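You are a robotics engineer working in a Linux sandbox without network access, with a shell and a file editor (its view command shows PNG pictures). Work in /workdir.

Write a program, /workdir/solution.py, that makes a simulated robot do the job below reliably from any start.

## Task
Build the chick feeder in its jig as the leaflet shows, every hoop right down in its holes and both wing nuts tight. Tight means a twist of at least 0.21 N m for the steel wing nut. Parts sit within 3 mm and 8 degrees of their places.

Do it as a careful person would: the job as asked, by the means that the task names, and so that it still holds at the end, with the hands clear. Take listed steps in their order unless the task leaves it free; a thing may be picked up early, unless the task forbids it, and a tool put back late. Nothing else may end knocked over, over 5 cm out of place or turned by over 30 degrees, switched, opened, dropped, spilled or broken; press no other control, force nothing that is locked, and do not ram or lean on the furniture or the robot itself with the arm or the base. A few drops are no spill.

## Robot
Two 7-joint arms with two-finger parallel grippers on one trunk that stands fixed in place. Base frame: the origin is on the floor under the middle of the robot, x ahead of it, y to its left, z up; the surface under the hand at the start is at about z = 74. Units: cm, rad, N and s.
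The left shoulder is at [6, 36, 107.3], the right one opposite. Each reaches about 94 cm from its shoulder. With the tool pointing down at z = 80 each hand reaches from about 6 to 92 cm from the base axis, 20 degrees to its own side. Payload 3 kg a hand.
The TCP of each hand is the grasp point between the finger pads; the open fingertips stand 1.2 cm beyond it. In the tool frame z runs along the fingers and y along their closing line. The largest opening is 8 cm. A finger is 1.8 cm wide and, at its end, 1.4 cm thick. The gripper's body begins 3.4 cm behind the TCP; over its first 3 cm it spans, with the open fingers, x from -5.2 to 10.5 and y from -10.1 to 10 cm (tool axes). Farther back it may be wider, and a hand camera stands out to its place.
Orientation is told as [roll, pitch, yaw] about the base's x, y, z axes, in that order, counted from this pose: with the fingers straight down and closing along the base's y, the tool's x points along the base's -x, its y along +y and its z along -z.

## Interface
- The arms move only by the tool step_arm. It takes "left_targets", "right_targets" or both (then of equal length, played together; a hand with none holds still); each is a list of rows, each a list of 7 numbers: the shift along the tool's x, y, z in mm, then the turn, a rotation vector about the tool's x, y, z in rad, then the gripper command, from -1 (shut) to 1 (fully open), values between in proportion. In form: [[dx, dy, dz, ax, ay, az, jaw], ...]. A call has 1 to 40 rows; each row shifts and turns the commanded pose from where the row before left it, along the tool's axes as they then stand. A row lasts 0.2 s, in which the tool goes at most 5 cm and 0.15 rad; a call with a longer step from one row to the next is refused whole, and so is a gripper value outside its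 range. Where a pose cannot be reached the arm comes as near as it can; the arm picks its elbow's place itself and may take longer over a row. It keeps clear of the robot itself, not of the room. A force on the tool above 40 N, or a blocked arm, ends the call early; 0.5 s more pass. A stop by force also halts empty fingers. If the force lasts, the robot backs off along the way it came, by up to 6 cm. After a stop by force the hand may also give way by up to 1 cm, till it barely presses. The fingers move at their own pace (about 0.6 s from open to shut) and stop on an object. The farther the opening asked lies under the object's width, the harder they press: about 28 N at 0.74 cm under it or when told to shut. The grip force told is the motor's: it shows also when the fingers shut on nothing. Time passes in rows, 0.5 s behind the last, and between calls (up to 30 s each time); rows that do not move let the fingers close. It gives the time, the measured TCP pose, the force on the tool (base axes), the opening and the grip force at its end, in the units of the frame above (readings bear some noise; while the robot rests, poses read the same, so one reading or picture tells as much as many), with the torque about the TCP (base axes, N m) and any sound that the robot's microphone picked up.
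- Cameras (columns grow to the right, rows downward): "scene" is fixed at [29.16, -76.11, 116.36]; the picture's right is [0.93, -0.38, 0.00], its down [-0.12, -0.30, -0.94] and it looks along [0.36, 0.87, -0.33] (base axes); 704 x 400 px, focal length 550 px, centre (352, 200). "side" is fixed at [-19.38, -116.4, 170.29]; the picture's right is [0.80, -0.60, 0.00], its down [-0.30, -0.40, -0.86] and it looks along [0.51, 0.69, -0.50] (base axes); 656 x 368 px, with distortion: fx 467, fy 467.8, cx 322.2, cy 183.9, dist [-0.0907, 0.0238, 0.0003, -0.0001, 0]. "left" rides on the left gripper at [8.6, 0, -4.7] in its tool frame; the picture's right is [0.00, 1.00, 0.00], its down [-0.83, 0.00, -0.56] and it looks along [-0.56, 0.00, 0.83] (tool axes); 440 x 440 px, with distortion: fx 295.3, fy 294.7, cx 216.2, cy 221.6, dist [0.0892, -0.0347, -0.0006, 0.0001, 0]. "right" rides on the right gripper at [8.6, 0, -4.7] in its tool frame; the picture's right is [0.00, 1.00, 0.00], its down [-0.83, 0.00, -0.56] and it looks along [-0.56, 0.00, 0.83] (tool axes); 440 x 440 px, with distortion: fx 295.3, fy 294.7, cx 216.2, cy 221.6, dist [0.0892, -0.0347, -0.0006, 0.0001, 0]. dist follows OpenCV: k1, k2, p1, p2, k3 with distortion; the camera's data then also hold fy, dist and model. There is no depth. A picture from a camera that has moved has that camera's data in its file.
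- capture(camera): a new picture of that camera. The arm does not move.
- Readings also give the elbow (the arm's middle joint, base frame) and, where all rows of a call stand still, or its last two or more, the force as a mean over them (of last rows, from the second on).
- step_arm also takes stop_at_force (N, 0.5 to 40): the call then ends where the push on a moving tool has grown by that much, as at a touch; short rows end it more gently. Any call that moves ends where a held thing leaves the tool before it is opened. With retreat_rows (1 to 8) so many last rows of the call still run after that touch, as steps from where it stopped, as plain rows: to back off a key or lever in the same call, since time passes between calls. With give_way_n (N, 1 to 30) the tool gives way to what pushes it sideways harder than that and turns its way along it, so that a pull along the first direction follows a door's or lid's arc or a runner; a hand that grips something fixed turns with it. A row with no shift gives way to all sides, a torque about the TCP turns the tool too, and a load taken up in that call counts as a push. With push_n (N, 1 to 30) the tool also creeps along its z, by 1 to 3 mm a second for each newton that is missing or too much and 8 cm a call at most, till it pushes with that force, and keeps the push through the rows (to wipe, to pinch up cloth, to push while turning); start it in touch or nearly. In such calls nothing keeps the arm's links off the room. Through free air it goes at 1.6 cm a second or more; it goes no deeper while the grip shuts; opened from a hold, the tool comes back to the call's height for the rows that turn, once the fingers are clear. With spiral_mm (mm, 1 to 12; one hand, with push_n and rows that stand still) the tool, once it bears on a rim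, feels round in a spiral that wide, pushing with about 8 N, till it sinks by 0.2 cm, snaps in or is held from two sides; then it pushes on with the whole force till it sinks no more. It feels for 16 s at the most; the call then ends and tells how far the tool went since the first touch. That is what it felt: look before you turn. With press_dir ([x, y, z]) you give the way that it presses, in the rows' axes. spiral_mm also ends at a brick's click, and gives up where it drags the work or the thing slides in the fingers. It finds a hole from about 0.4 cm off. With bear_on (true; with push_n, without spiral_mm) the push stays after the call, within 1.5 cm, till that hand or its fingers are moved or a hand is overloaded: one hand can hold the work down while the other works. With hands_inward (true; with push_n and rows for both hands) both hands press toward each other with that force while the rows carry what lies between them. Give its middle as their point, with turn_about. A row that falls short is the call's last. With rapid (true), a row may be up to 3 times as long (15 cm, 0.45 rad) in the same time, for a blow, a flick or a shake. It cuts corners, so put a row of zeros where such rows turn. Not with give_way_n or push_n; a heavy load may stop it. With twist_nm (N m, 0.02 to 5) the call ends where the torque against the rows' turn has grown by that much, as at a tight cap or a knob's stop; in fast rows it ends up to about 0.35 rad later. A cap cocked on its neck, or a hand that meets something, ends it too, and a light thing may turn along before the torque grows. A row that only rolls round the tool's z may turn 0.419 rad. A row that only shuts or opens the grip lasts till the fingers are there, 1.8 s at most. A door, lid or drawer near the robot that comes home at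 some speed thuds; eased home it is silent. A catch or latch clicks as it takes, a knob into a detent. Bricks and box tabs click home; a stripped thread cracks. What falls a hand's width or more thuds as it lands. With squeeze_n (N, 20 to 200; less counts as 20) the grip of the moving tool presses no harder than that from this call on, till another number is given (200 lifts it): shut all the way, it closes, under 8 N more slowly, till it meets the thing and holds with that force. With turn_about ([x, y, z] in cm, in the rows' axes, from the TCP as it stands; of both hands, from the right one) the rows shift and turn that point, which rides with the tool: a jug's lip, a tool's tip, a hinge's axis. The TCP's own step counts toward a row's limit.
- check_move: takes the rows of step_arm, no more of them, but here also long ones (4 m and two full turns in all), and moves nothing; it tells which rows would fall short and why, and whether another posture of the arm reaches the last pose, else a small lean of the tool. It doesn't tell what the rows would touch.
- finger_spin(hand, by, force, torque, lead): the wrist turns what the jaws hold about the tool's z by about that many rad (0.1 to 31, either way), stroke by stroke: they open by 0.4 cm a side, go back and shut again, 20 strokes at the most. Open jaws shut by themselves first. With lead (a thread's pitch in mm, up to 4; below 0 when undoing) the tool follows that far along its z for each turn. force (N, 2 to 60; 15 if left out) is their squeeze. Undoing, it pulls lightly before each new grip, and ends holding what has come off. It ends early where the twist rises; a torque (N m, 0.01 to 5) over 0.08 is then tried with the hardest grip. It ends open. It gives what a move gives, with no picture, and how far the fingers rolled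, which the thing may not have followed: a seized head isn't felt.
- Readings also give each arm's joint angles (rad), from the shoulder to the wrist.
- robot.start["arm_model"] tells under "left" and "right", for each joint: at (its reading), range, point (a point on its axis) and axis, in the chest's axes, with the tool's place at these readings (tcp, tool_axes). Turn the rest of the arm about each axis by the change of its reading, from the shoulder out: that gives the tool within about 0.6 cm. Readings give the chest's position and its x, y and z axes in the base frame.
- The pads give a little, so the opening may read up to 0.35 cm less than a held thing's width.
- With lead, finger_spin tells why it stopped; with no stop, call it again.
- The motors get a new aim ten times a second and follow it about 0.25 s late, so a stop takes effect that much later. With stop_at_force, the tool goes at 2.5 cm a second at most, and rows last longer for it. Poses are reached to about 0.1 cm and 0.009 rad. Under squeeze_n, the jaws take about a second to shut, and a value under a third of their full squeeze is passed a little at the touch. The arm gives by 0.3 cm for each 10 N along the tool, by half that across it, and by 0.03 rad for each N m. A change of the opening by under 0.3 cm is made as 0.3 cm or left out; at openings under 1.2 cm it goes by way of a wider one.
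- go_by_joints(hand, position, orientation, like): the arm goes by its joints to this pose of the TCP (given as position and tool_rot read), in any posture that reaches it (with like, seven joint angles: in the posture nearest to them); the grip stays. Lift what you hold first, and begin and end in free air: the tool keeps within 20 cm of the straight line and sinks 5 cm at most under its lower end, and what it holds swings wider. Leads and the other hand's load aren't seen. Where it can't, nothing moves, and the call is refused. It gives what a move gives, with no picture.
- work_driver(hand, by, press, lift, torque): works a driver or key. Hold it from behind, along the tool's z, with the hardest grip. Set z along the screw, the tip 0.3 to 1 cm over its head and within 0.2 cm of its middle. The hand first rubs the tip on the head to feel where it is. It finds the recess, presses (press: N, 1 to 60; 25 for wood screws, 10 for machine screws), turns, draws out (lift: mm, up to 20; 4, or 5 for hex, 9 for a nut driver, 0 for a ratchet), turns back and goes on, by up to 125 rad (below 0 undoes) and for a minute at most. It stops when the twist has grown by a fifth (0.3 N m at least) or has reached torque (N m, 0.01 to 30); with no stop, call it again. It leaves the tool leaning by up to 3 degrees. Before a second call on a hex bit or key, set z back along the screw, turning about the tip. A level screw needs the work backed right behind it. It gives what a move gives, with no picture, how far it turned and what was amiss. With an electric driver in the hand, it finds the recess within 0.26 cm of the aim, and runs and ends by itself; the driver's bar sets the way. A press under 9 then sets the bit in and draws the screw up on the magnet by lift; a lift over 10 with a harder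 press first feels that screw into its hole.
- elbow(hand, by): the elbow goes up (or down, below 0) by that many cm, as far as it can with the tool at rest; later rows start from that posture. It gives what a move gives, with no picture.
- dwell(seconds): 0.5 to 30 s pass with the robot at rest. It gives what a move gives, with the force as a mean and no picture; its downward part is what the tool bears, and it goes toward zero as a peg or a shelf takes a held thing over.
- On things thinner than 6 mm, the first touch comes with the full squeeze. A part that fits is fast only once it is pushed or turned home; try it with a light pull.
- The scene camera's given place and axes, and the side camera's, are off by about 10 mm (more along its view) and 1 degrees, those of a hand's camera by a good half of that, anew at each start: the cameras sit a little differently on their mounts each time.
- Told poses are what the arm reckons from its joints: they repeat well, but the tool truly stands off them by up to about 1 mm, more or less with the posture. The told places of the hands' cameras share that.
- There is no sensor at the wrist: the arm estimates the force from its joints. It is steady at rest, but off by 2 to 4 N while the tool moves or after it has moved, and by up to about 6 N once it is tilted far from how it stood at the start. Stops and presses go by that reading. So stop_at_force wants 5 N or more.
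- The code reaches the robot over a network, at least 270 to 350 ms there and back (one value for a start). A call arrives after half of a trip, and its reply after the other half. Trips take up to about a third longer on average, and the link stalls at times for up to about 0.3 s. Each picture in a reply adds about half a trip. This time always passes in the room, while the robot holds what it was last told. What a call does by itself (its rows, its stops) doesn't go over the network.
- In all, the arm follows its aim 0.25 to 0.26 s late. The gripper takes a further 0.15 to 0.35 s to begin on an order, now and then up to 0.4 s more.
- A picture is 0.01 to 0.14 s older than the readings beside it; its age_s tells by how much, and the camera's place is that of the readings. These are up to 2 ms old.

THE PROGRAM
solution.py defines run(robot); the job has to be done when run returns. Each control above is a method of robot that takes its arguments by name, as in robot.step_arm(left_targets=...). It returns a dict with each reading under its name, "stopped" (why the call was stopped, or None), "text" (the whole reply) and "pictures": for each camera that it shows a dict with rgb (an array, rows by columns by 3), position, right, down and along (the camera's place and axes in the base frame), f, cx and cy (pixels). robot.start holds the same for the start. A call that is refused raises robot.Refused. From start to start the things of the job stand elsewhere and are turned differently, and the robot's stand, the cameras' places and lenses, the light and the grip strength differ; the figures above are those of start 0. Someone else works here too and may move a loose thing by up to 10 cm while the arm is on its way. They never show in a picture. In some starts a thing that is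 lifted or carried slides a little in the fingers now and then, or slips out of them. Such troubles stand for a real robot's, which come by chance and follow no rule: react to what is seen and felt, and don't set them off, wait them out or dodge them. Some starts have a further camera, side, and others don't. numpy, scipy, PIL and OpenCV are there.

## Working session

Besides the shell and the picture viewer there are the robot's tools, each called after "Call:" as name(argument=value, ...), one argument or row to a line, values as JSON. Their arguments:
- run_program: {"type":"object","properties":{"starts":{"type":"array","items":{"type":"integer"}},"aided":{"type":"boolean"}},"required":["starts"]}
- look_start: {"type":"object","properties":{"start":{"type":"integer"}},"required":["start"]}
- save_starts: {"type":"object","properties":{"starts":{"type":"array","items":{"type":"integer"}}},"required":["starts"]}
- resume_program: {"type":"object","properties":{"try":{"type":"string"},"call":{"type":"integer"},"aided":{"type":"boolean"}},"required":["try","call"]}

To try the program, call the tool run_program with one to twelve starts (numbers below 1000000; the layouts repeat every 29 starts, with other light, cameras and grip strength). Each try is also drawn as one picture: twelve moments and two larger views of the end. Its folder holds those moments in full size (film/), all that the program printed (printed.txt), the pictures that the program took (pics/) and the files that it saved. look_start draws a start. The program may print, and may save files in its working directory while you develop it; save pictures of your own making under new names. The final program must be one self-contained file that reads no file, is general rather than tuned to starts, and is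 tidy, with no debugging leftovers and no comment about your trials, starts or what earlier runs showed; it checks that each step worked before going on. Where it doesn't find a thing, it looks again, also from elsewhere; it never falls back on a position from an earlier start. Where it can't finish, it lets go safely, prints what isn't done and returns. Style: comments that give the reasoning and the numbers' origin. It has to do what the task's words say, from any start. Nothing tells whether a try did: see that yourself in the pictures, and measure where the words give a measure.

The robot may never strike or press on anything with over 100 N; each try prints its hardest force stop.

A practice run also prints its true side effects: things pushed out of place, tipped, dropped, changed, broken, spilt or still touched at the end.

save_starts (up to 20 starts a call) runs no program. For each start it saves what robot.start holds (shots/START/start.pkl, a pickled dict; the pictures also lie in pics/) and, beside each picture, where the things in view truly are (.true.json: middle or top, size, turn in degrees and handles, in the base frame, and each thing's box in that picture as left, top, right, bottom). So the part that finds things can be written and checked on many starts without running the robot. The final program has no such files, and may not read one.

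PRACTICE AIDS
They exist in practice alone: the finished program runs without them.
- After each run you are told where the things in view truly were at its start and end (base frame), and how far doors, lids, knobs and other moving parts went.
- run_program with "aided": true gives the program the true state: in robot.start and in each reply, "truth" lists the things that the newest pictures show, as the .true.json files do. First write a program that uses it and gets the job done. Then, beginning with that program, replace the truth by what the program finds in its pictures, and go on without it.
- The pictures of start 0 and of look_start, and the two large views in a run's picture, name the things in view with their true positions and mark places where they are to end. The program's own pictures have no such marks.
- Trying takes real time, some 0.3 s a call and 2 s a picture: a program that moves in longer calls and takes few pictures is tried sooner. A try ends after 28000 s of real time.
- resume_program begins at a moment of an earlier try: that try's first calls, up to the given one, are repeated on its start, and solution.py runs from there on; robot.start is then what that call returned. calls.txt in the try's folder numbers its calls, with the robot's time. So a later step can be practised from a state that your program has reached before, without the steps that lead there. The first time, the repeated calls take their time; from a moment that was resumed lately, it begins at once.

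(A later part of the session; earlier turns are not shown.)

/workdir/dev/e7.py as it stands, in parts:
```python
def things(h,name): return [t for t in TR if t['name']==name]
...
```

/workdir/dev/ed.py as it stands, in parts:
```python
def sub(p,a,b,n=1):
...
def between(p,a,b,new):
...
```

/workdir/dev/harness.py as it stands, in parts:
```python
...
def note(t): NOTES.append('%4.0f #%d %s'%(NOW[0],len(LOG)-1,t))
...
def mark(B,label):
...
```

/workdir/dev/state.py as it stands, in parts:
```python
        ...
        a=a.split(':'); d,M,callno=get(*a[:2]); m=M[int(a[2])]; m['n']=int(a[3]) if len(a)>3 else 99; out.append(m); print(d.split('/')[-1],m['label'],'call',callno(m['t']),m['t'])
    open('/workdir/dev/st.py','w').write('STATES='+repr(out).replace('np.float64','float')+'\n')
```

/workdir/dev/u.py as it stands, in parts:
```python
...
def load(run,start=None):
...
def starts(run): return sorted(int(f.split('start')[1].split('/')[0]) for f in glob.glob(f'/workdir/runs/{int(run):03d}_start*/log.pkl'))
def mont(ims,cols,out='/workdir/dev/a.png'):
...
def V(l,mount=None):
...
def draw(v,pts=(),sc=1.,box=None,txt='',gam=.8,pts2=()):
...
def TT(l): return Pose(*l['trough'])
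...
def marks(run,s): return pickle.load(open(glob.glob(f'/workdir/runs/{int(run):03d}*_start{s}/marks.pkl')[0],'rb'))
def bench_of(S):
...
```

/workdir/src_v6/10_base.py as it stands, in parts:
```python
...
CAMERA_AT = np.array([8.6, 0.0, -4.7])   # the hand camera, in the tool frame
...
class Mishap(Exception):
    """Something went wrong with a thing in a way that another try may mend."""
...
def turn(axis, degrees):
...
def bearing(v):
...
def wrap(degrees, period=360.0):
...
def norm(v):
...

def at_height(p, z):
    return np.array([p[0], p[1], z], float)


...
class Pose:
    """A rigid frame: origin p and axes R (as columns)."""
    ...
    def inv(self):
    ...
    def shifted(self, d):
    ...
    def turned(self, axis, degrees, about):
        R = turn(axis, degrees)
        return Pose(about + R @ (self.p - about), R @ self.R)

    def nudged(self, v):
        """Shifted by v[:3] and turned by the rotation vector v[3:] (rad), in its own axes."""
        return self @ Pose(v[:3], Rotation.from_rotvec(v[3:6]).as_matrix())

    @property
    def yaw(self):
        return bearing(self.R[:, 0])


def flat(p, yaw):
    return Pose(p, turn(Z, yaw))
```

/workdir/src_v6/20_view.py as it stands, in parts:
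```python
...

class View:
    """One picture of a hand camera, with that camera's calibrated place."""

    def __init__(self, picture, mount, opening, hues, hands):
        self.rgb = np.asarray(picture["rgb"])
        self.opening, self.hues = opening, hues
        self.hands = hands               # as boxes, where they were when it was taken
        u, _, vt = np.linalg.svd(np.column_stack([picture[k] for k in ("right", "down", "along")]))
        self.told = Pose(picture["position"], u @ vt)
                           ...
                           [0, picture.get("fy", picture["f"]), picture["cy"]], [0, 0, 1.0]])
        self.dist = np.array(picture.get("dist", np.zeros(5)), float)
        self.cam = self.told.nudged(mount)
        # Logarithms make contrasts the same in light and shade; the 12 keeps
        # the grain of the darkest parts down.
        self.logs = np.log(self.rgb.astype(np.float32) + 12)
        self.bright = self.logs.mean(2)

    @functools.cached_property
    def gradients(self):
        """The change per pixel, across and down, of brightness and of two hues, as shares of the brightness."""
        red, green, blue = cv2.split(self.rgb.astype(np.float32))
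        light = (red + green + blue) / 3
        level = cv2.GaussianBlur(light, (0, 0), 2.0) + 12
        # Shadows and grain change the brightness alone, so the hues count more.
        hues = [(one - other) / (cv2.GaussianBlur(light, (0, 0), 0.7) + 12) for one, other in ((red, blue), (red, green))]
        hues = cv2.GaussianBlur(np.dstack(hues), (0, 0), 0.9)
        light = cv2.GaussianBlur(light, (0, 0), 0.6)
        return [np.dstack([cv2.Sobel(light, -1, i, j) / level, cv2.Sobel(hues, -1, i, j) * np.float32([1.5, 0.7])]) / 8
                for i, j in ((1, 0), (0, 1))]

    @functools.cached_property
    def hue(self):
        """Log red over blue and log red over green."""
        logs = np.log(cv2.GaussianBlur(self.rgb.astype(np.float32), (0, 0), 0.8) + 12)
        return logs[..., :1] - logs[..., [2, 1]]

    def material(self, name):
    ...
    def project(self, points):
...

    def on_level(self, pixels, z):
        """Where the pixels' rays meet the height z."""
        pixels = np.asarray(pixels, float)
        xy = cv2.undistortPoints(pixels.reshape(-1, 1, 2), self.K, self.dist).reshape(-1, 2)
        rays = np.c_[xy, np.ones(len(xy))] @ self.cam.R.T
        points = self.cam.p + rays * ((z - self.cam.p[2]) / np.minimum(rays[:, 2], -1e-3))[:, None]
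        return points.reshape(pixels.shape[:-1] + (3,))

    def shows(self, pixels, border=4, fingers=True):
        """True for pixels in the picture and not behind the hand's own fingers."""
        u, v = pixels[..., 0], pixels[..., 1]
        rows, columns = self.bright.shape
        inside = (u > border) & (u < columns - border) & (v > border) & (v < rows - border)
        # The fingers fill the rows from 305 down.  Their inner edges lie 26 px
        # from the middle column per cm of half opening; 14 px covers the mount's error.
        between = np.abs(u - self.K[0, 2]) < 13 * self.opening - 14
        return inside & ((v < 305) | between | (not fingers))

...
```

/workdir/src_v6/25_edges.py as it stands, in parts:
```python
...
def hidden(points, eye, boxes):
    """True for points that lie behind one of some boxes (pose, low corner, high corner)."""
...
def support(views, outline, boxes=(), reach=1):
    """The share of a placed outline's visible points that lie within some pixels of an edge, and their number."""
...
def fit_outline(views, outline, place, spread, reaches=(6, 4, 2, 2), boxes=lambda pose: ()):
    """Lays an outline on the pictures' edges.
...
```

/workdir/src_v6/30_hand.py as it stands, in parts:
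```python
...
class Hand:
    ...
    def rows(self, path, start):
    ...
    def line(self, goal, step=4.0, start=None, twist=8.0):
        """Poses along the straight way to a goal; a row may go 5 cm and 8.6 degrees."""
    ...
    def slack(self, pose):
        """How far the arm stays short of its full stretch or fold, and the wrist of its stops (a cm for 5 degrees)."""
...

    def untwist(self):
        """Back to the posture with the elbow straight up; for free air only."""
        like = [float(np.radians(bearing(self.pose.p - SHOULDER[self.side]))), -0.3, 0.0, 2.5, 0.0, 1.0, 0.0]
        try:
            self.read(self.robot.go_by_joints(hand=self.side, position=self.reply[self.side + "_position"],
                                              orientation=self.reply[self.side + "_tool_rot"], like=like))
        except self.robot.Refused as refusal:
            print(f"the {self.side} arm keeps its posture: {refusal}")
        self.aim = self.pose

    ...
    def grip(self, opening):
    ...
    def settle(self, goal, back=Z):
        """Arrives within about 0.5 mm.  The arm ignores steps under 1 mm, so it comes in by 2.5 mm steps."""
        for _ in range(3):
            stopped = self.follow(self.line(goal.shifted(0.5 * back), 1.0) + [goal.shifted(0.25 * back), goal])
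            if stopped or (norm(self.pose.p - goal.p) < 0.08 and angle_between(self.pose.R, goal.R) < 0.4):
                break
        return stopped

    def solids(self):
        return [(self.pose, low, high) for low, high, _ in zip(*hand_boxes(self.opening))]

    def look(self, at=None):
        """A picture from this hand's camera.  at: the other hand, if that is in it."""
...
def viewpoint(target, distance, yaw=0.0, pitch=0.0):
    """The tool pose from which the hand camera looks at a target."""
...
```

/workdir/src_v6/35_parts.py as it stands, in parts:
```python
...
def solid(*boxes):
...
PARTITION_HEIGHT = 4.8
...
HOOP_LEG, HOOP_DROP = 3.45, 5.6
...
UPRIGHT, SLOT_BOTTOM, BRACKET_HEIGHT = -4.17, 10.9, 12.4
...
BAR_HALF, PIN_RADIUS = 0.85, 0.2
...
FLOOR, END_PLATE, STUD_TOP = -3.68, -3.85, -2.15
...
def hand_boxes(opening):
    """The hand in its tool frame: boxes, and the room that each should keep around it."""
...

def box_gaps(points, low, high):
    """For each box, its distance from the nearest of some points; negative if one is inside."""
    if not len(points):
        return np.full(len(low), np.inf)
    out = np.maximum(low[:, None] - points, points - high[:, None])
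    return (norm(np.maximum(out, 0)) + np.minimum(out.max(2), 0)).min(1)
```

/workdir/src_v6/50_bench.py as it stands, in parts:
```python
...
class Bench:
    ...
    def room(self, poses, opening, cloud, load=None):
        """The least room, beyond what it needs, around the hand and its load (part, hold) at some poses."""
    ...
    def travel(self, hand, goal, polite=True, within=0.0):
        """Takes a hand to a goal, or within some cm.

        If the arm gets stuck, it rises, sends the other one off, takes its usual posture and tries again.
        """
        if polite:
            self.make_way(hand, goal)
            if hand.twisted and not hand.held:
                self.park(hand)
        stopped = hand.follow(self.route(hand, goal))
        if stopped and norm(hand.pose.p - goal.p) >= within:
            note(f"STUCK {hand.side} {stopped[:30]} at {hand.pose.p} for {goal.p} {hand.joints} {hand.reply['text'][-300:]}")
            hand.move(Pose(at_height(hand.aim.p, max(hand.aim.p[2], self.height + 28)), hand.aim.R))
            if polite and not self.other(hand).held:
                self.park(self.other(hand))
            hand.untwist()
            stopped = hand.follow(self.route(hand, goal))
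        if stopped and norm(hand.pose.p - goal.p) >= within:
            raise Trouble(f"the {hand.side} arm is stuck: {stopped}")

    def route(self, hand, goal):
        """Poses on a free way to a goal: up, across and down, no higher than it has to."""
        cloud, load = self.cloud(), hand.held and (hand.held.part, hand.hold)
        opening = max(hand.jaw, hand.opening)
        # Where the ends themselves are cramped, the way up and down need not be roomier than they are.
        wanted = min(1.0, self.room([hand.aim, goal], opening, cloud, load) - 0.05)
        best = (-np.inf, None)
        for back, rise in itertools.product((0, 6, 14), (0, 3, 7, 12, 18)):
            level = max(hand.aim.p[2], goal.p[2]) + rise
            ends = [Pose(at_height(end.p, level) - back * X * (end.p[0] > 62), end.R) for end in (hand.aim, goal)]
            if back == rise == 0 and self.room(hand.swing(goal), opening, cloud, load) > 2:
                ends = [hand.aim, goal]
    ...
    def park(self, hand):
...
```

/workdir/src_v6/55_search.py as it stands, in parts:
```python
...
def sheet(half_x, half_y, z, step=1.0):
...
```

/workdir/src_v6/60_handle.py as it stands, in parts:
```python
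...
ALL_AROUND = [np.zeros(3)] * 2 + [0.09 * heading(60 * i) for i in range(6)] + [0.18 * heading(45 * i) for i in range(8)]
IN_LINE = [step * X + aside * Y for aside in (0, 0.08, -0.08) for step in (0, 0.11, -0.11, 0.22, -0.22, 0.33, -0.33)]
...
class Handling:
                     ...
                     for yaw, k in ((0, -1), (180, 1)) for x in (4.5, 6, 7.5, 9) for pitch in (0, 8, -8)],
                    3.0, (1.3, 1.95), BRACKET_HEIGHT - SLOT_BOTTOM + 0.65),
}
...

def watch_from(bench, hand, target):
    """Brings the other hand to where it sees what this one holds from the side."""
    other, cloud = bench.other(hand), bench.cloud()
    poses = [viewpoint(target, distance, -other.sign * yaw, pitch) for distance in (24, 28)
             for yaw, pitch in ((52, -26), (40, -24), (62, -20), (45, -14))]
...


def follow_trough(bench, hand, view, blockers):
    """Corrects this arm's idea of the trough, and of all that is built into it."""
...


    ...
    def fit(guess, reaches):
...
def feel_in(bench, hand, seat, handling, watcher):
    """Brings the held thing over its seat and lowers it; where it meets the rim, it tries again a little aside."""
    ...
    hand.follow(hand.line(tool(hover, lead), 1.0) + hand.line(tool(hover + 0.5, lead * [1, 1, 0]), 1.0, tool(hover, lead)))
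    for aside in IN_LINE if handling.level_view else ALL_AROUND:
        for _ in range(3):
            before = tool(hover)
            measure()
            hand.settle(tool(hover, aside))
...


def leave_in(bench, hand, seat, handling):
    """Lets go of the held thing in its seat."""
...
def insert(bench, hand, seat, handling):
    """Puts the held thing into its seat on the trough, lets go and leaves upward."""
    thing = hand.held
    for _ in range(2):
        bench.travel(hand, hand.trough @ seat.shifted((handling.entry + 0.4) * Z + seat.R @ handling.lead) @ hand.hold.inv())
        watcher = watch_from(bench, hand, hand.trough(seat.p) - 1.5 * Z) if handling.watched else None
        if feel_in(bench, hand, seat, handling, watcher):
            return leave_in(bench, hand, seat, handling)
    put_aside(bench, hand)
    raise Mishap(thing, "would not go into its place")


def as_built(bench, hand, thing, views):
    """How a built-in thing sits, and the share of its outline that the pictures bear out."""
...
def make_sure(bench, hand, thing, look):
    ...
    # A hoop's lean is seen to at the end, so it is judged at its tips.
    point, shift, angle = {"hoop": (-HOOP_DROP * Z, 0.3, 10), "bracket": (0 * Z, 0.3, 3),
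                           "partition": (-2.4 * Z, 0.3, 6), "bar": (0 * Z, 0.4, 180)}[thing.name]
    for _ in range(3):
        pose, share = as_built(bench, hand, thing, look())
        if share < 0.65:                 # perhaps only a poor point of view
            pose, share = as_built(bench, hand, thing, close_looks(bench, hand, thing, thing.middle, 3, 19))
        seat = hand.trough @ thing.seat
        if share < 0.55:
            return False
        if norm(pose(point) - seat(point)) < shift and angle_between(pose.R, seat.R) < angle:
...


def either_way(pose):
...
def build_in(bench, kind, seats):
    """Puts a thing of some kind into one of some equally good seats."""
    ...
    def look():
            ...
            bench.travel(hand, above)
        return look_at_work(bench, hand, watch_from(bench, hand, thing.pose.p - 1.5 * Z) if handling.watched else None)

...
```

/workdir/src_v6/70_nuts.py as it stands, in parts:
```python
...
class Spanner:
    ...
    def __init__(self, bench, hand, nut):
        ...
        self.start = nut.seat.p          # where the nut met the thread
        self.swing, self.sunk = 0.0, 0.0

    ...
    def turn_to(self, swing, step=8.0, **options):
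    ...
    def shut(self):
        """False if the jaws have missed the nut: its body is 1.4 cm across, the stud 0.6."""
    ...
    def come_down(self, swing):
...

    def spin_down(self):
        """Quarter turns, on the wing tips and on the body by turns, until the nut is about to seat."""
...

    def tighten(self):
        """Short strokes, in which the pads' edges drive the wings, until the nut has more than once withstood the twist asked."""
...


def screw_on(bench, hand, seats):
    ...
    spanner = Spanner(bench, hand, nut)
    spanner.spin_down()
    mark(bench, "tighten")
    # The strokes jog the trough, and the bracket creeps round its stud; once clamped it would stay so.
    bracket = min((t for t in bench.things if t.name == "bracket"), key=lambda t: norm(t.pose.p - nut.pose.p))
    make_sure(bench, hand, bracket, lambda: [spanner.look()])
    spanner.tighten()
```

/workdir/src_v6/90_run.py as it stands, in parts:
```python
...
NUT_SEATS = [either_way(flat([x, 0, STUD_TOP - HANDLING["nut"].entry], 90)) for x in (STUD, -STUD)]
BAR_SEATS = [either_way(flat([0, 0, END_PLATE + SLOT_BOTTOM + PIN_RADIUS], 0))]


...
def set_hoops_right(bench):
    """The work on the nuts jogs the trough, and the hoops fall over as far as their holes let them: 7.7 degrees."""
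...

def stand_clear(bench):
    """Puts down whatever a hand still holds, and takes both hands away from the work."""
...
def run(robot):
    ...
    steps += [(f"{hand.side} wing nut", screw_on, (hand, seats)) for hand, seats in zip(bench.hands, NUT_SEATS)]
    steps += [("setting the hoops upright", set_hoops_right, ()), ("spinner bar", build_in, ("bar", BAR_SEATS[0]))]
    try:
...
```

```bash
cd /workdir && cat > dev/q.py <<'E'
from u import *
def hc(pose,o):
    lo,hi,_=hand_boxes(o); return pose(solid(*zip(lo,hi)).cloud)
for s in (136,139,143):
    M=marks(38,s); L=load(38,s); last=None; print(s)
    for i,l in enumerate(L):
        if l['at'] and (last is None or norm(l['at'][0]-last)>2.5):
            last=l['at'][0]; S=[m for m in M if m['t']<=l['t']+10][-1]; B=bench_of(S)
            other=B.left if l['side']=='left' else B.right
            w=Pose(*l['at'][:2]); c=np.vstack([hc(w,1.4),hc(w.shifted(-4*Z),1.4)]); T=TT(l); target=np.array([T.p[0],w.p[1],T.p[2]+2.7])
            cloud=B.cloud(); out=[]
            for yaw,pitch in ((52,-26),(40,-24),(62,-20),(45,-14),(30,-26),(75,-26)):
                for d in (24,26,28,30,32,34,36):
                    p=viewpoint(target,d,-other.sign*yaw,pitch)
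                    if B.room([p],8,c)>0.5: out.append('%d/%d:%d s%.0f r%.0f'%(yaw,pitch,d,other.slack(p),B.room([p],8,cloud))); break
            print(l['side'][0],'%.0f'%w.p[1],' | '.join(out))
            if i>75: break
E
cd dev && python q.py
```

```text
136
r 9 52/-26:30 s9 r3 | 40/-24:30 s9 r3 | 62/-20:30 s12 r3 | 45/-14:36 s14 r3 | 30/-26:28 s8 r3 | 75/-26:26 s11 r3
r -3 52/-26:30 s9 r3 | 40/-24:30 s9 r3 | 62/-20:30 s12 r3 | 45/-14:36 s14 r3 | 30/-26:28 s8 r3 | 75/-26:26 s11 r3
r 13 52/-26:30 s9 r3 | 40/-24:32 s10 r3 | 62/-20:30 s12 r3 | 45/-14:36 s14 r3 | 30/-26:30 s9 r3 | 75/-26:26 s11 r3
r 10 52/-26:30 s9 r3 | 40/-24:32 s10 r3 | 62/-20:30 s12 r3 | 45/-14:36 s14 r3 | 30/-26:30 s9 r3 | 75/-26:26 s11 r3
139
r -6 52/-26:30 s9 r3 | 40/-24:30 s8 r3 | 62/-20:30 s12 r3 | 45/-14:36 s13 r3 | 30/-26:28 s7 r3 | 75/-26:26 s11 r3
l -17 52/-26:30 s9 r3 | 40/-24:30 s9 r3 | 62/-20:30 s12 r3 | 45/-14:36 s10 r3 | 30/-26:28 s6 r3 | 75/-26:26 s10 r3
r -2 52/-26:30 s8 r3 | 40/-24:32 s9 r3 | 62/-20:30 s11 r3 | 45/-14:36 s14 r3 | 30/-26:30 s8 r3 | 75/-26:26 s10 r3
r -5 52/-26:30 s9 r3 | 40/-24:32 s8 r3 | 62/-20:30 s12 r3 | 45/-14:36 s14 r3 | 30/-26:30 s7 r3 | 75/-26:26 s11 r3
143
r -11 52/-26:30 s9 r3 | 40/-24:30 s9 r3 | 62/-20:30 s12 r3 | 45/-14:36 s14 r3 | 30/-26:28 s8 r3 | 75/-26:26 s12 r3
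l -23 52/-26:30 s9 r3 | 40/-24:30 s5 r3 | 62/-20:30 s11 r3 | 45/-14:36 s6 r3 | 30/-26:28 s1 r3 | 75/-26:26 s12 r3
r -7 52/-26:30 s9 r3 | 40/-24:32 s9 r3 | 62/-20:30 s12 r3 | 45/-14:36 s14 r3 | 30/-26:30 s8 r3 | 75/-26:26 s11 r3
r -10 52/-26:30 s9 r3 | 40/-24:32 s9 r3 | 62/-20:30 s12 r3 | 45/-14:36 s14 r3 | 30/-26:30 s8 r3 | 75/-26:26 s12 r3
```

```bash
cd /workdir && cat dev/ed.py; cat dev/build.sh; cat > /tmp/p1.py <<'E'
import sys; sys.path.insert(0,'/workdir/dev')
from ed import *
import os; os.chdir('/workdir/dev')
sub('30_hand','''        """Back to the posture with the elbow straight up; for free air only."""
        like''','''        """Back to the posture with the elbow straight up, if it is not near that; for free air only."""
        if abs(self.joints[2]) < 0.4:
            return
        like''')
sub('30_hand','''    def untwist(self):''','''    @property
    def wound_up(self):
        """So near those joints' stops, at 2.86 rad, that the arm no longer follows its rows."""
        return np.abs(self.joints[[0, 2]]).max() > 2.7

    def untwist(self):''')
sub('50_bench','''        if hand.twisted and not hand.held:
            hand.untwist()

    def make_way''','''        hand.untwist()

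    def make_way''')
sub('50_bench','''        cloud, load = self.cloud(), hand.held and (hand.held.part, hand.hold)
''','''        cloud, load = np.vstack([self.cloud(), self.other(hand).pose(HAND_CLOUD)]), hand.held and (hand.held.part, hand.hold)
''')
sub('35_parts','''def box_gaps(''','''HAND_CLOUD = solid(*zip(*hand_boxes(4.0)[:2])).cloud[::5]


def box_gaps(''')
between('60_handle','def watch_from(','def follow_trough(','''def watch_from(bench, hand, thing, seat):
    """Brings the other hand to where it sees a thing in its seat from the side; of a long thing, the near end."""
    other = bench.other(hand)
    target = hand.trough(seat.p - [9 * hand.sign * (thing.name == "bar"), 0, 1.5])
    cloud = np.vstack([bench.cloud(), hand.pose(HAND_CLOUD), hand.pose(HAND_CLOUD) - 4 * Z])
    poses = [viewpoint(target, distance, -other.sign * yaw, pitch) for distance in (28, 30, 33, 36)
             for yaw, pitch in ((52, -26), (40, -24), (62, -20), (30, -26))]
    blockers = bench.blockers([bench.trough, thing])
    usable = [pose for pose in poses if other.slack(pose) > 2 and bench.room([pose], 8, cloud) > 0.5]
    if not usable:
        return None
    pose = min(usable, key=lambda pose: hidden(target + sheet(3, 2, 3), pose(CAMERA_AT), blockers).mean().round(1))
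    if norm(pose.p - other.aim.p) > 4 or bench.room([other.aim], 8, cloud) < 0:
        other.jaw = 8.0
        bench.travel(other, pose, polite=False, within=8)   # the robot may keep it farther from the working arm
    return other


''')
sub('60_handle','''    for _ in range(2):
        bench.travel(hand, hand.trough @ seat.shifted((handling.entry + 0.4) * Z + seat.R @ handling.lead) @ hand.hold.inv())
        watcher = watch_from(bench, hand, hand.trough(seat.p) - 1.5 * Z) if handling.watched else None
        if feel_in(bench, hand, seat, handling, watcher):
            return leave_in(bench, hand, seat, handling)
''','''    for _ in range(3):
        bench.travel(hand, hand.trough @ seat.shifted((handling.entry + 0.4) * Z + seat.R @ handling.lead) @ hand.hold.inv())
        watcher = watch_from(bench, hand, thing, seat) if handling.watched else None
        if feel_in(bench, hand, seat, handling, watcher):
            return leave_in(bench, hand, seat, handling)
        if hand.twisted:
            bench.park(hand)
''')
sub('60_handle','''    for aside in IN_LINE if handling.level_view else ALL_AROUND:
''','''    for aside in IN_LINE if handling.level_view else ALL_AROUND:
        if hand.wound_up:
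            break
''')
sub('60_handle','watch_from(bench, hand, thing.pose.p - 1.5 * Z) if','watch_from(bench, hand, thing, seat) if')
sub('60_handle','3.0, (1.3, 1.95), BRACKET_HEIGHT - SLOT_BOTTOM + 0.65),','3.0, (1.3, 1.95), BRACKET_HEIGHT - SLOT_BOTTOM + 0.65, True),')
sub('60_handle','''    point, shift, angle = {"hoop": (-HOOP_DROP * Z, 0.3, 10), "bracket": (0 * Z, 0.3, 3),
                           "partition": (-2.4 * Z, 0.3, 6), "bar": (0 * Z, 0.4, 180)}[thing.name]
''','''    # Bare steel shows 0.65 of its outline and more, the red bar 0.94.
    point, shift, angle, enough = {"hoop": (-HOOP_DROP * Z, 0.3, 10, 0.55), "bracket": (0 * Z, 0.3, 2.5, 0.55),
                                   "partition": (-2.4 * Z, 0.3, 6, 0.55), "bar": (0 * Z, 0.4, 180, 0.8)}[thing.name]
''')
sub('60_handle','if share < 0.65:                 # perhaps','if share < enough + 0.1:         # perhaps')
sub('60_handle','        if share < 0.55:\n            return False','        if share < enough:\n            return False')
# nuts
sub('70_nuts','self.swing, self.sunk = 0.0, 0.0','self.swing, self.turned, self.sunk = 0.0, 0.0, 0.0')
between('70_nuts','    def spin_down(self):','    def tighten(self):','''    def spin_down(self, turns):
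        """Quarter turns, on the wing tips and on the body by turns, until the nut has made so many in all."""
        misses = 0
        for _ in range(4 * self.TURNS):
            # The nut runs a degree or two ahead in each stroke, and 15 degrees off its tips slip from the pads:
            # so the hand looks at it again after each turn.  It was put on with its wings at 90 degrees.
            wings = self.wings()
            self.turned += wrap(90 - self.turned - wings, 180)
            self.come_down(min(wrap(wings - 5, 90) + 5, self.SWING))
            for stroke in range(4):
                if stroke:
                    self.turn_to(self.SWING - 1)
                start, left = self.swing, 360 * turns - self.turned
                misses = 0 if self.shut() else misses + 1
                if misses:
                    break
                self.sunk = self.TRAVEL * min((self.turned + 90) / (360 * self.TURNS), 1)
                stiff = left < 5 or self.turn_to(max(-self.SWING, start - left), twist_nm=0.45)
                note(f"stroke {self.turned:.0f} {start:.0f}->{self.swing:.0f} w {self.hand.opening} M {self.hand.moment[2]:.2f} F {self.hand.force}")
                self.hand.grip(self.OPENING)
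                self.turned += start - self.swing
                if stiff or self.turned > 360 * turns - 5:
                    return
            if misses == 3:
                self.look()
                self.nut.seat = None
                raise Mishap(self.nut, "is not on its stud")

''')
sub('70_nuts','''    spanner.spin_down()
    mark(bench, "tighten")
    # The strokes jog the trough, and the bracket creeps round its stud; once clamped it would stay so.
''','''    spanner.spin_down(spanner.TURNS - 0.5)
    mark(bench, "tighten")
    # The strokes jog the trough, and the bracket creeps round its stud: it is set square while it still turns freely.
''')
sub('70_nuts','''    spanner.tighten()
''','''    spanner.spin_down(spanner.TURNS)
    spanner.tighten()
    pose, _ = as_built(bench, hand, bracket, [spanner.look()])
    bracket.seat = flat(bracket.seat.p, pose.yaw - hand.trough.yaw)
''')
sub('90_run','''BAR_SEATS = [either_way(flat([0, 0, END_PLATE + SLOT_BOTTOM + PIN_RADIUS], 0))]
''','')
sub('90_run','''def stand_clear(bench):''','''def lay_bar(bench):
    """Lays the bar in the forks as they now stand.  It bars the way to the hoops, so they are seen to first."""
    set_hoops_right(bench)
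    one, other = (t.seat([UPRIGHT, 0, SLOT_BOTTOM + PIN_RADIUS]) for t in bench.things if t.name == "bracket")
    build_in(bench, "bar", either_way(flat((one + other) / 2, bearing(one - other))))


def stand_clear(bench):''')
sub('90_run','''    steps += [("setting the hoops upright", set_hoops_right, ()), ("spinner bar", build_in, ("bar", BAR_SEATS[0]))]''','''    steps += [("spinner bar", lay_bar, ())]''')
E
python /tmp/p1.py; grep -n "n==14" dev/e20.py
```

```text
def sub(p,a,b,n=1):
    p='/workdir/src/'+p; s=open(p).read(); assert s.count(a)>=1,(p,a[:80]); open(p,'w').write(s.replace(a,b) if n==0 else s.replace(a,b,n))
def between(p,a,b,new):
    p='/workdir/src/'+p; s=open(p).read(); i=s.index(a); j=s.index(b,i+1) if b else len(s); open(p,'w').write(s[:i]+new+s[j:])
#!/bin/bash
cd /workdir; if [ -n "$1" ]; then cat src/*.py dev/harness.py dev/st.py dev/$1.py > solution.py; else cat src/*.py | grep -v '^ *\(note\|mark\)(' > solution.py; fi
cat src/*.py > dev/sol.py; python3 -m py_compile solution.py
24:        if n==14 and S['n']==1: SKIP[0]+=1Traceback (most recent call last):
  File "/tmp/p1.py", line 4, in <module>
    sub('30_hand','''        """Back to the posture with the elbow straight up; for free air only."""
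    ~~~^^^^^^^^^^^^^^^^^^^^^^^^^^^^^^^^^^^^^^^^^^^^^^^^^^^^^^^^^^^^^^^^^^^^^^^^^^^^^^^^^^^^^^^^^^^^^^
            like''','''        """Back to the posture with the elbow straight up, if it is not near that; for free air only."""
            ^^^^^^^^^^^^^^^^^^^^^^^^^^^^^^^^^^^^^^^^^^^^^^^^^^^^^^^^^^^^^^^^^^^^^^^^^^^^^^^^^^^^^^^^^^^^^^^^^^^^^^^^^^^^^^^^^^^
            if abs(self.joints[2]) < 0.4:
            ^^^^^^^^^^^^^^^^^^^^^^^^^^^^^
                return
                ^^^^^^
            like''')
            ^^^^^^^^
  File "/workdir/dev/ed.py", line 2, in sub
    p='/workdir/src/'+p; s=open(p).read(); assert s.count(a)>=1,(p,a[:80]); open(p,'w').write(s.replace(a,b) if n==0 else s.replace(a,b,n))
                           ~~~~^^^
FileNotFoundError: [Errno 2] No such file or directory: '/workdir/src/30_hand'
```

```bash
cd /workdir && sed -i "s#p='/workdir/src/'+p;#p='/workdir/src/'+p.removesuffix('.py')+'.py';#" dev/ed.py && python /tmp/p1.py && sed -i '/n==14/d' dev/e20.py && dev/build.sh e20; grep -n "twisted" src/*.py
```

```text
src/30_hand.py:107:    def twisted(self):
src/50_bench.py:70:            if hand.twisted and not hand.held:
src/60_handle.py:435:        if hand.twisted:
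```

```bash
cd /workdir && cat > src/57_lost.py <<'E'

# ------------------------------------------------ finding a thing that has fallen

def straight_edges(view):
    """The unit rays [segment, end] to the ends of the straight edges in a picture."""
    found = []
    for image in (90 * view.bright, 150 * view.hue[..., 0]):
        lines = cv2.createLineSegmentDetector().detect(np.clip(image - np.median(image) + 128, 0, 255).astype(np.uint8))[0]
        found += [] if lines is None else list(lines.reshape(-1, 2, 2))
    ends = np.reshape([line for line in found if norm(line[1] - line[0]) > 14 and view.shows(line.mean(0))], (-1, 2, 2))
    return view.rays(ends)


def edges_in_space(views, longest):
    """Pairs of ends of the straight edges that two pictures have in common."""
    found = []
    for (one, rays), (other, others) in itertools.combinations([(view.cam.p, straight_edges(view)) for view in views], 2):
        # Each edge spans a plane with its camera, and the other camera's rays are cut with that.
        normals, crossing = (unit(np.cross(r[:, 0], r[:, 1])) for r in (rays, others))
        i, j = np.nonzero(np.abs(normals @ crossing.T) < np.cos(np.radians(8)))
        cut = lambda eye, r, at, n: eye + r * ((n @ (at - eye))[:, None] / (r * n[:, None]).sum(2))[..., None]
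        ends = np.concatenate([cut(one, rays[i], other, crossing[j]), cut(other, others[j], one, normals[i])], 1)
        along = (ends * unit(ends[:, 1] - ends[:, 0])[:, None]).sum(2)
        shared = np.minimum(along[:, 1], along[:, 2:].max(1)) - np.maximum(along[:, 0], along[:, 2:].min(1))
        length = np.ptp(along, axis=1)
        good = np.flatnonzero((shared > 0.4 * length) & (length > 0.3 * longest) & (length < longest + 1))
        found.append(np.stack([ends[good, along[good].argmin(1)], ends[good, along[good].argmax(1)]], 1))
    return np.vstack(found)


def edge_score(views, points, along, faces=None):
    """How well each of many outlines [outline, point] lies on the pictures' edges, within about two pixels."""
    total = 0
    for view in views:
        pixels = view.project(points)
        way = view.project(points + 0.02 * along) - pixels
        direction = np.round(np.arctan2(way[..., 1], way[..., 0]) / np.pi * DIRECTIONS).astype(int) % DIRECTIONS
        shown = view.shows(pixels)
        u, v = np.moveaxis(np.round(pixels).astype(int) * shown[..., None], -1, 0)
        facing = np.ones_like(shown) if faces is None else (faces * (view.cam.p - points)[..., None, :]).sum(-1).max(-1) >= 0
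        total = total + (view.edge_nearness[direction, v, u] * (shown & facing)).sum(-1) / facing.sum(-1)
    return total / len(views)


def best_placed(views, outline, axes, places, count, apart):
    """Of many poses, given by axes and places, those few that fit best and differ from one another."""
    rows = outline.rows[np.linspace(0, len(outline.rows) - 1, 70).astype(int), :12].reshape(-1, 4, 3)
    scores = []
    for first in range(0, len(axes), 4000):
        placed = np.einsum("nij,mkj->nmki", axes[first:first + 4000], rows, optimize=True)
        scores.append(edge_score(views, placed[:, :, 0] + places[first:first + 4000, None], placed[:, :, 1], placed[:, :, 2:]))
    scores, best = np.concatenate(scores), []
    for i in np.argsort(-scores)[:60 * count]:
        pose = Pose(places[i], axes[i])
        if len(best) < count and all(cKDTree(other(outline.points)).query(pose(rows[:, 0]))[0].mean() > apart for other in best):
            best.append(pose)
    note(f"placed {len(axes)} {np.sort(scores)[-1]:.2f}")
    return best


def along_edges(segments, spine):
    """Axes and places of all the poses in which a part's straight edge (two ends) covers one of some segments."""
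    frame = lambda way: Rotation.align_vectors([way], [X])[0].as_matrix()
    rolls, length = np.array([turn(X, roll) for roll in range(0, 360, 8)]), norm(spine[1] - spine[0])
    axes, places = [np.zeros((0, 3, 3))], [np.zeros((0, 3))]
    for start, end in [*segments, *segments[:, ::-1]]:
        spare, way = length - norm(end - start), unit(end - start)
        for back in np.arange(min(spare, 0), max(spare, 0) + 0.2, 0.4) if spare > -1 else ():
            axes.append(frame(way) @ rolls @ frame(spine[1] - spine[0]).T)
            places.append(start - back * way - axes[-1] @ spine[0])
    return np.vstack(axes), np.vstack(places)


# For each kind, straight edges of which at least one shows however it lies; those that its symmetry repeats are left out.
SPINES = {"partition": [[[-2.7, 0, 0], [2.7, 0, 0]], [[2.7, 0, 0], [2.7, 0, -PARTITION_HEIGHT]]],
          "bracket": [[[UPRIGHT, y, 0], end] for y in (-2, 2) for end in ([UPRIGHT, y, 11], [1.83, y, 0])],
          "bar": [[[-12, BAR_HALF, BAR_HALF], [12, BAR_HALF, BAR_HALF]]]}


def fit_freely(bench, thing, views, guess):
    """(merit, pose) for a thing that may lie any way near a guess."""
    part, blockers = thing.part, bench.blockers([thing])
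    boxes, middle = (lambda pose: part.solids(pose) + blockers), Pose(part.cloud.mean(0))
    pose, _ = fit_outline(views, part.outline, lambda v: (guess @ middle).nudged(v) @ middle.inv(),
                          np.array([0.4, 0.4, 0.4, 0.1, 0.1, 0.1]), (6, 4, 3, 2, 1.5), boxes)
    share, count = support(views, part.outline.placed(pose), boxes(pose))
    return share * min(count / (0.25 * len(views) * len(part.outline.points)), 1), pose


def seek(bench, thing, views, near, reach):
    """The best (merit, pose) for a thing with straight edges that lies anyhow within some cm of a place."""
    spines, cloud, known = np.array(SPINES[thing.name], float), thing.part.cloud, cKDTree(bench.cloud([thing]))
    segments = edges_in_space(views, norm(spines[:, 1] - spines[:, 0]).max())
    heights = segments[..., 2] - bench.height
    segments = segments[(heights.min(1) > -0.4) & (heights.max(1) < 22) & (norm((segments.mean(1) - near)[:, :2]) < reach)]
    points = np.linspace(segments[:, 0], segments[:, 1], 16, axis=1)
    # Long edges tell most; those of known things nothing.
    merit = (edge_score(views, points, unit(segments[:, 1] - segments[:, 0])[:, None]) * norm(segments[:, 1] - segments[:, 0]) ** 0.5
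             * (known.query(points)[0].mean(1) > 0.45))
    chosen = []
    for segment in segments[np.argsort(-merit)]:
        if len(chosen) < 40 and all(min(norm(segment - other).max(), norm(segment[::-1] - other).max()) > 0.5 for other in chosen):
            chosen.append(segment)
    axes, places = map(np.vstack, zip(*(along_edges(np.reshape(chosen, (-1, 2, 3)), spine) for spine in spines)))
    above = (axes[:, 2] @ cloud.T).min(1) + places[:, 2] > bench.height - 0.6
    fits = [fit_freely(bench, thing, views, guess) for guess in best_placed(views, thing.part.outline, axes[above], places[above], 12, 0.3)]
    fits = [fit for fit in fits if known.query(fit[1](cloud))[0].mean() > 0.45]
    note(f"seek {len(segments)} {[round(fit[0], 2) for fit in fits]}")
    return max(fits, key=lambda fit: fit[0], default=(0, None))
E
cat > /tmp/p2.py <<'E'
import sys; sys.path.insert(0,'/workdir/dev')
from ed import *
sub('10_base','def at_height(','''def unit(v):
    return v / norm(v)[..., None]


def at_height(''')
sub('20_view','class View:','''DIRECTIONS = 12                          # that edges are sorted into


class View:''')
sub('20_view','''    @functools.cached_property
    def hue(self):''','''    @functools.cached_property
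    def edge_nearness(self):
        """For each direction: how much nearer a pixel is to a clear edge that runs that way than those around it are."""
        (gx, gy), maps = self.gradients, []
        for x, y, _ in map(heading, np.arange(DIRECTIONS) * 180 / DIRECTIONS):
            strength = np.tanh(np.maximum(norm(gy * x - gx * y) - 1.5 * norm(gx * x + gy * y), 0) / 0.06).astype(np.float32)
            near = cv2.GaussianBlur(cv2.dilate(strength, np.ones((3, 3))), (0, 0), 1.0)
            maps.append(near - 0.7 * cv2.GaussianBlur(near, (0, 0), 7.0))
        return np.array(maps)

    @functools.cached_property
    def hue(self):''')
between('20_view','    def on_level(','    def shows(','''    def rays(self, pixels):
        xy = cv2.undistortPoints(np.reshape(pixels, (-1, 1, 2)).astype(float), self.K, self.dist).reshape(-1, 2)
        return unit(np.c_[xy, np.ones(len(xy))] @ self.cam.R.T).reshape(np.shape(pixels)[:-1] + (3,))

    def on_level(self, pixels, z):
        """Where the pixels' rays meet the height z."""
        rays = self.rays(pixels)
        return self.cam.p + rays * (z - self.cam.p[2]) / np.minimum(rays[..., 2:], -1e-3)

''')
E
python /tmp/p2.py && dev/build.sh e20 && cat > dev/t12.py <<'E'
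from u import *
import time
def cases(kind):
    for s in starts(35):
        L=load(35,s); M=[m for m in marks(35,s) if m['label'].startswith('mishap')]
        for m in M:
            B=bench_of(m); t=B.things[int(m['label'][7:])]
            if t.name!=kind: continue
            nxt=min([x['t'] for x in M if x['t']>m['t']]+[1e9])
            ls=[l for l in L if m['t']<l['t']<nxt]
            drop=[l for l in ls if l['tag']=='drop']; close=[l for l in ls if l['tag']=='close']
            T=[q for l in drop for q in l['truth'] if kind in q['name'] and 'block' not in q['name'] and all(norm(np.array(q['centre'])-u.middle)>3.3 for u in B.things if u.name in (kind,'lost '+kind) and u is not t)]
            if not T: continue
            sv=[l for l in L if l['tag']=='survey2']
            for u in B.things:
                if u.name.startswith('lost'): u.part=solid(([-3,-3,-2],[3,3,5])) if 'brac' in u.name else solid(([-2,-2,-1],[2,2,1])); u.part.opaque=False
            yield s,B,t,T[0],drop,close,sv
def centre(t,pose): return pose((t.part.cloud.min(0)+t.part.cloud.max(0))/2)
if __name__=='__main__':
    kind=sys.argv[1]; mode=sys.argv[2]; sol.note=lambda t:N.append(t); ims=[]
    part=int(sys.argv[3]) if len(sys.argv)>3 else None
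    for k,(s,B,t,q,drop,close,sv) in enumerate(cases(kind)):
        if part is not None and k%2!=part: continue
        N=[]; t0=time.time(); near=t.pose.p
        vs=[V(l) for l in (drop if mode!='close' else close)]
        if mode=='sv':
            more=sorted([V(l) for l in sv],key=lambda v:norm(v.project(near)-[220,170]))[:2]; vs+=more
        m,p=seek(B,t,vs,near,22)
        print(k,s,q['tilt'],'m %.2f'%m,'err %.1f'%norm(centre(t,p)-q['centre']) if p else None,'%.0fs'%(time.time()-t0),N[-1][:90],flush=True)
E
cd dev && (OMP_NUM_THREADS=1 python t12.py bracket sv 0 > /tmp/a0 & OMP_NUM_THREADS=1 python t12.py bracket sv 1 > /tmp/a1; wait; cat /tmp/a0 /tmp/a1 | sed 's/np.float64//g' | sort -n)
```

```text
Traceback (most recent call last):
  File "/workdir/dev/t12.py", line 22, in <module>
    for k,(s,B,t,q,drop,close,sv) in enumerate(cases(kind)):
                                     ~~~~~~~~~^^^^^^^^^^^^^
  File "/workdir/dev/t12.py", line 7, in cases
    B=bench_of(m); t=B.things[int(m['label'][7:])]
  File "/workdir/dev/u.py", line 69, in bench_of
    for n,p,P,_,seat,tight in S['things']: t=B.add(n,getattr(sol,p),_pq(P)); t.seat=_pq(seat)
                                                     ~~~~~~~^^^^^^^
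AttributeError: module 'sol' has no attribute 'BLOB'. Did you mean: 'BLOCK'?
Traceback (most recent call last):
  File "/workdir/dev/t12.py", line 22, in <module>
    for k,(s,B,t,q,drop,close,sv) in enumerate(cases(kind)):
                                     ~~~~~~~~~^^^^^^^^^^^^^
  File "/workdir/dev/t12.py", line 7, in cases
    B=bench_of(m); t=B.things[int(m['label'][7:])]
  File "/workdir/dev/u.py", line 69, in bench_of
    for n,p,P,_,seat,tight in S['things']: t=B.add(n,getattr(sol,p),_pq(P)); t.seat=_pq(seat)
                                                     ~~~~~~~^^^^^^^
AttributeError: module 'sol' has no attribute 'BLOB'. Did you mean: 'BLOCK'?
```

```bash
cd /workdir/dev && sed -i '2a sol.BLOB=solid(([-2,-2,-.1],[2,2,.1])); sol.BLOB2=solid(([-3,-3,-2],[3,3,3]))' t12.py && cat > par.sh <<'E'
#!/bin/bash
# par.sh script args: two halves in parallel
export OMP_NUM_THREADS=1 OPENBLAS_NUM_THREADS=1
python "$@" 0 > /tmp/a0 2>&1 & python "$@" 1 > /tmp/a1 2>&1; wait; cat /tmp/a0 /tmp/a1 | sed 's/np.float64//g; s/[()]//g' | sort -n
E
chmod +x par.sh; ./par.sh t12.py bracket sv
```

```text
0 0 90 m 0.85 err 1.6 5s seek 447 [0.85, 0.85, 0.85, 0.85, 0.85, 0.85, 0.85, 0.85, 0.85, 0.68, 0.84, 0.7]
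1 1 0 m 0.88 err 0.1 5s seek 685 [0.88, 0.88, 0.87, 0.88, 0.65, 0.72, 0.88, 0.65, 0.51, 0.57, 0.64, 0.44]
2 1 109 m 0.87 err 22.7 5s seek 748 [0.87, 0.87, 0.87, 0.85, 0.87, 0.85, 0.69, 0.87, 0.57, 0.86, 0.87, 0.76]
3 2 0 m 0.75 err 14.2 4s seek 1094 [0.72, 0.56, 0.75, 0.66, 0.65, 0.67, 0.61, 0.64, 0.7, 0.64, 0.55, 0.51]
4 2 0 m 0.90 err 0.1 3s seek 286 [0.9, 0.9, 0.9, 0.9, 0.71, 0.65, 0.65, 0.9, 0.53, 0.65, 0.64, 0.53]
5 3 55 m 0.96 err 0.1 3s seek 199 [0.96, 0.96, 0.96, 0.96, 0.75, 0.96, 0.69, 0.54, 0.56, 0.73, 0.58, 0.76]
6 3 0 m 0.96 err 20.1 2s seek 178 [0.91, 0.91, 0.91, 0.96, 0.73, 0.74, 0.66, 0.73, 0.62, 0.62, 0.66, 0.96]
7 4 90 m 0.73 err 21.5 4s seek 1570 [0.61, 0.66, 0.58, 0.42, 0.73, 0.56, 0.67, 0.61]
8 4 74 m 0.95 err 21.7 3s seek 608 [0.92, 0.92, 0.95, 0.92, 0.92, 0.95, 0.92, 0.95, 0.92, 0.57, 0.56, 0.72]
9 6 57 m 0.83 err 8.4 5s seek 1242 [0.81, 0.75, 0.83, 0.81, 0.81, 0.72, 0.78, 0.59, 0.59, 0.5, 0.64, 0.61]
10 6 90 m 0.97 err 0.1 5s seek 598 [0.96, 0.96, 0.96, 0.96, 0.96, 0.96, 0.74, 0.92, 0.86, 0.75, 0.97, 0.7]
11 8 77 m 0.95 err 0.2 4s seek 1241 [0.95, 0.95, 0.95, 0.95, 0.95, 0.95, 0.95, 0.91, 0.91, 0.6, 0.91, 0.93]
12 8 90 m 0.79 err 0.2 4s seek 474 [0.78, 0.79, 0.79, 0.79, 0.79, 0.77, 0.79, 0.74, 0.77, 0.77, 0.79, 0.65]
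13 9 90 m 0.82 err 19.2 3s seek 742 [0.82, 0.79, 0.7, 0.7, 0.75, 0.71, 0.63, 0.63]
14 9 0 m 0.84 err 0.2 4s seek 255 [0.84, 0.84, 0.84, 0.74, 0.84, 0.84, 0.59, 0.69, 0.71, 0.6, 0.63, 0.56]
15 10 90 m 0.81 err 33.0 4s seek 697 [0.8, 0.81, 0.77, 0.65, 0.73, 0.61, 0.72, 0.71, 0.65]
16 10 90 m 0.85 err 0.2 4s seek 502 [0.85, 0.85, 0.84, 0.85, 0.84, 0.84, 0.73, 0.8, 0.84, 0.72, 0.72, 0.64]
17 12 67 m 0.88 err 0.2 5s seek 957 [0.88, 0.88, 0.87, 0.88, 0.68, 0.63, 0.64, 0.63, 0.67, 0.63, 0.88, 0.88]
18 12 0 m 0.85 err 5.1 4s seek 387 [0.85, 0.72, 0.6, 0.76, 0.84, 0.66, 0.85, 0.7, 0.69, 0.57]
19 13 0 m 0.64 err 6.0 4s seek 1206 [0.58, 0.58, 0.58, 0.63, 0.58, 0.63, 0.63, 0.63, 0.59, 0.59, 0.64, 0.5]
20 13 90 m 0.92 err 0.2 4s seek 469 [0.92, 0.91, 0.92, 0.73, 0.73, 0.7, 0.69, 0.81, 0.73, 0.61, 0.72, 0.73]
21 15 90 m 0.93 err 33.8 3s seek 704 [0.7, 0.93, 0.76, 0.71, 0.59, 0.72, 0.73, 0.68, 0.72, 0.71]
22 15 99 m 0.92 err 0.1 3s seek 753 [0.92, 0.92, 0.92, 0.92, 0.92, 0.88, 0.92, 0.88, 0.91, 0.82, 0.88, 0.75]
```

```bash
cd /workdir/dev && cat > q.py <<'E'
from t12 import *
sol.note=lambda t:None
ims=[]
for k,(s,B,t,q,drop,close,sv) in enumerate(cases('bracket')):
    if k not in (0,2,3,6,7,8,9,13,15,18,19,21): continue
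    near=t.pose.p; vs=[V(l) for l in drop]+sorted([V(l) for l in sv],key=lambda v:norm(v.project(near)-[220,170]))[:2]
    m,p=seek(B,t,vs,near,22)
    v=vs[0]; ims.append(draw(v,p(t.part.outline.points[::3]),sc=.8,txt='%d m%.2f d%.0f'%(k,m,norm((near-q['centre'])[:2])),pts2=[q['centre']]*1))
    u=(v.project(np.array(q['centre']))*.8).astype(int); cv2.circle(ims[-1],tuple(map(int,u)),5,(0,0,255),2)
mont(ims,4)
E
python q.py
```

```text
(no output)
```

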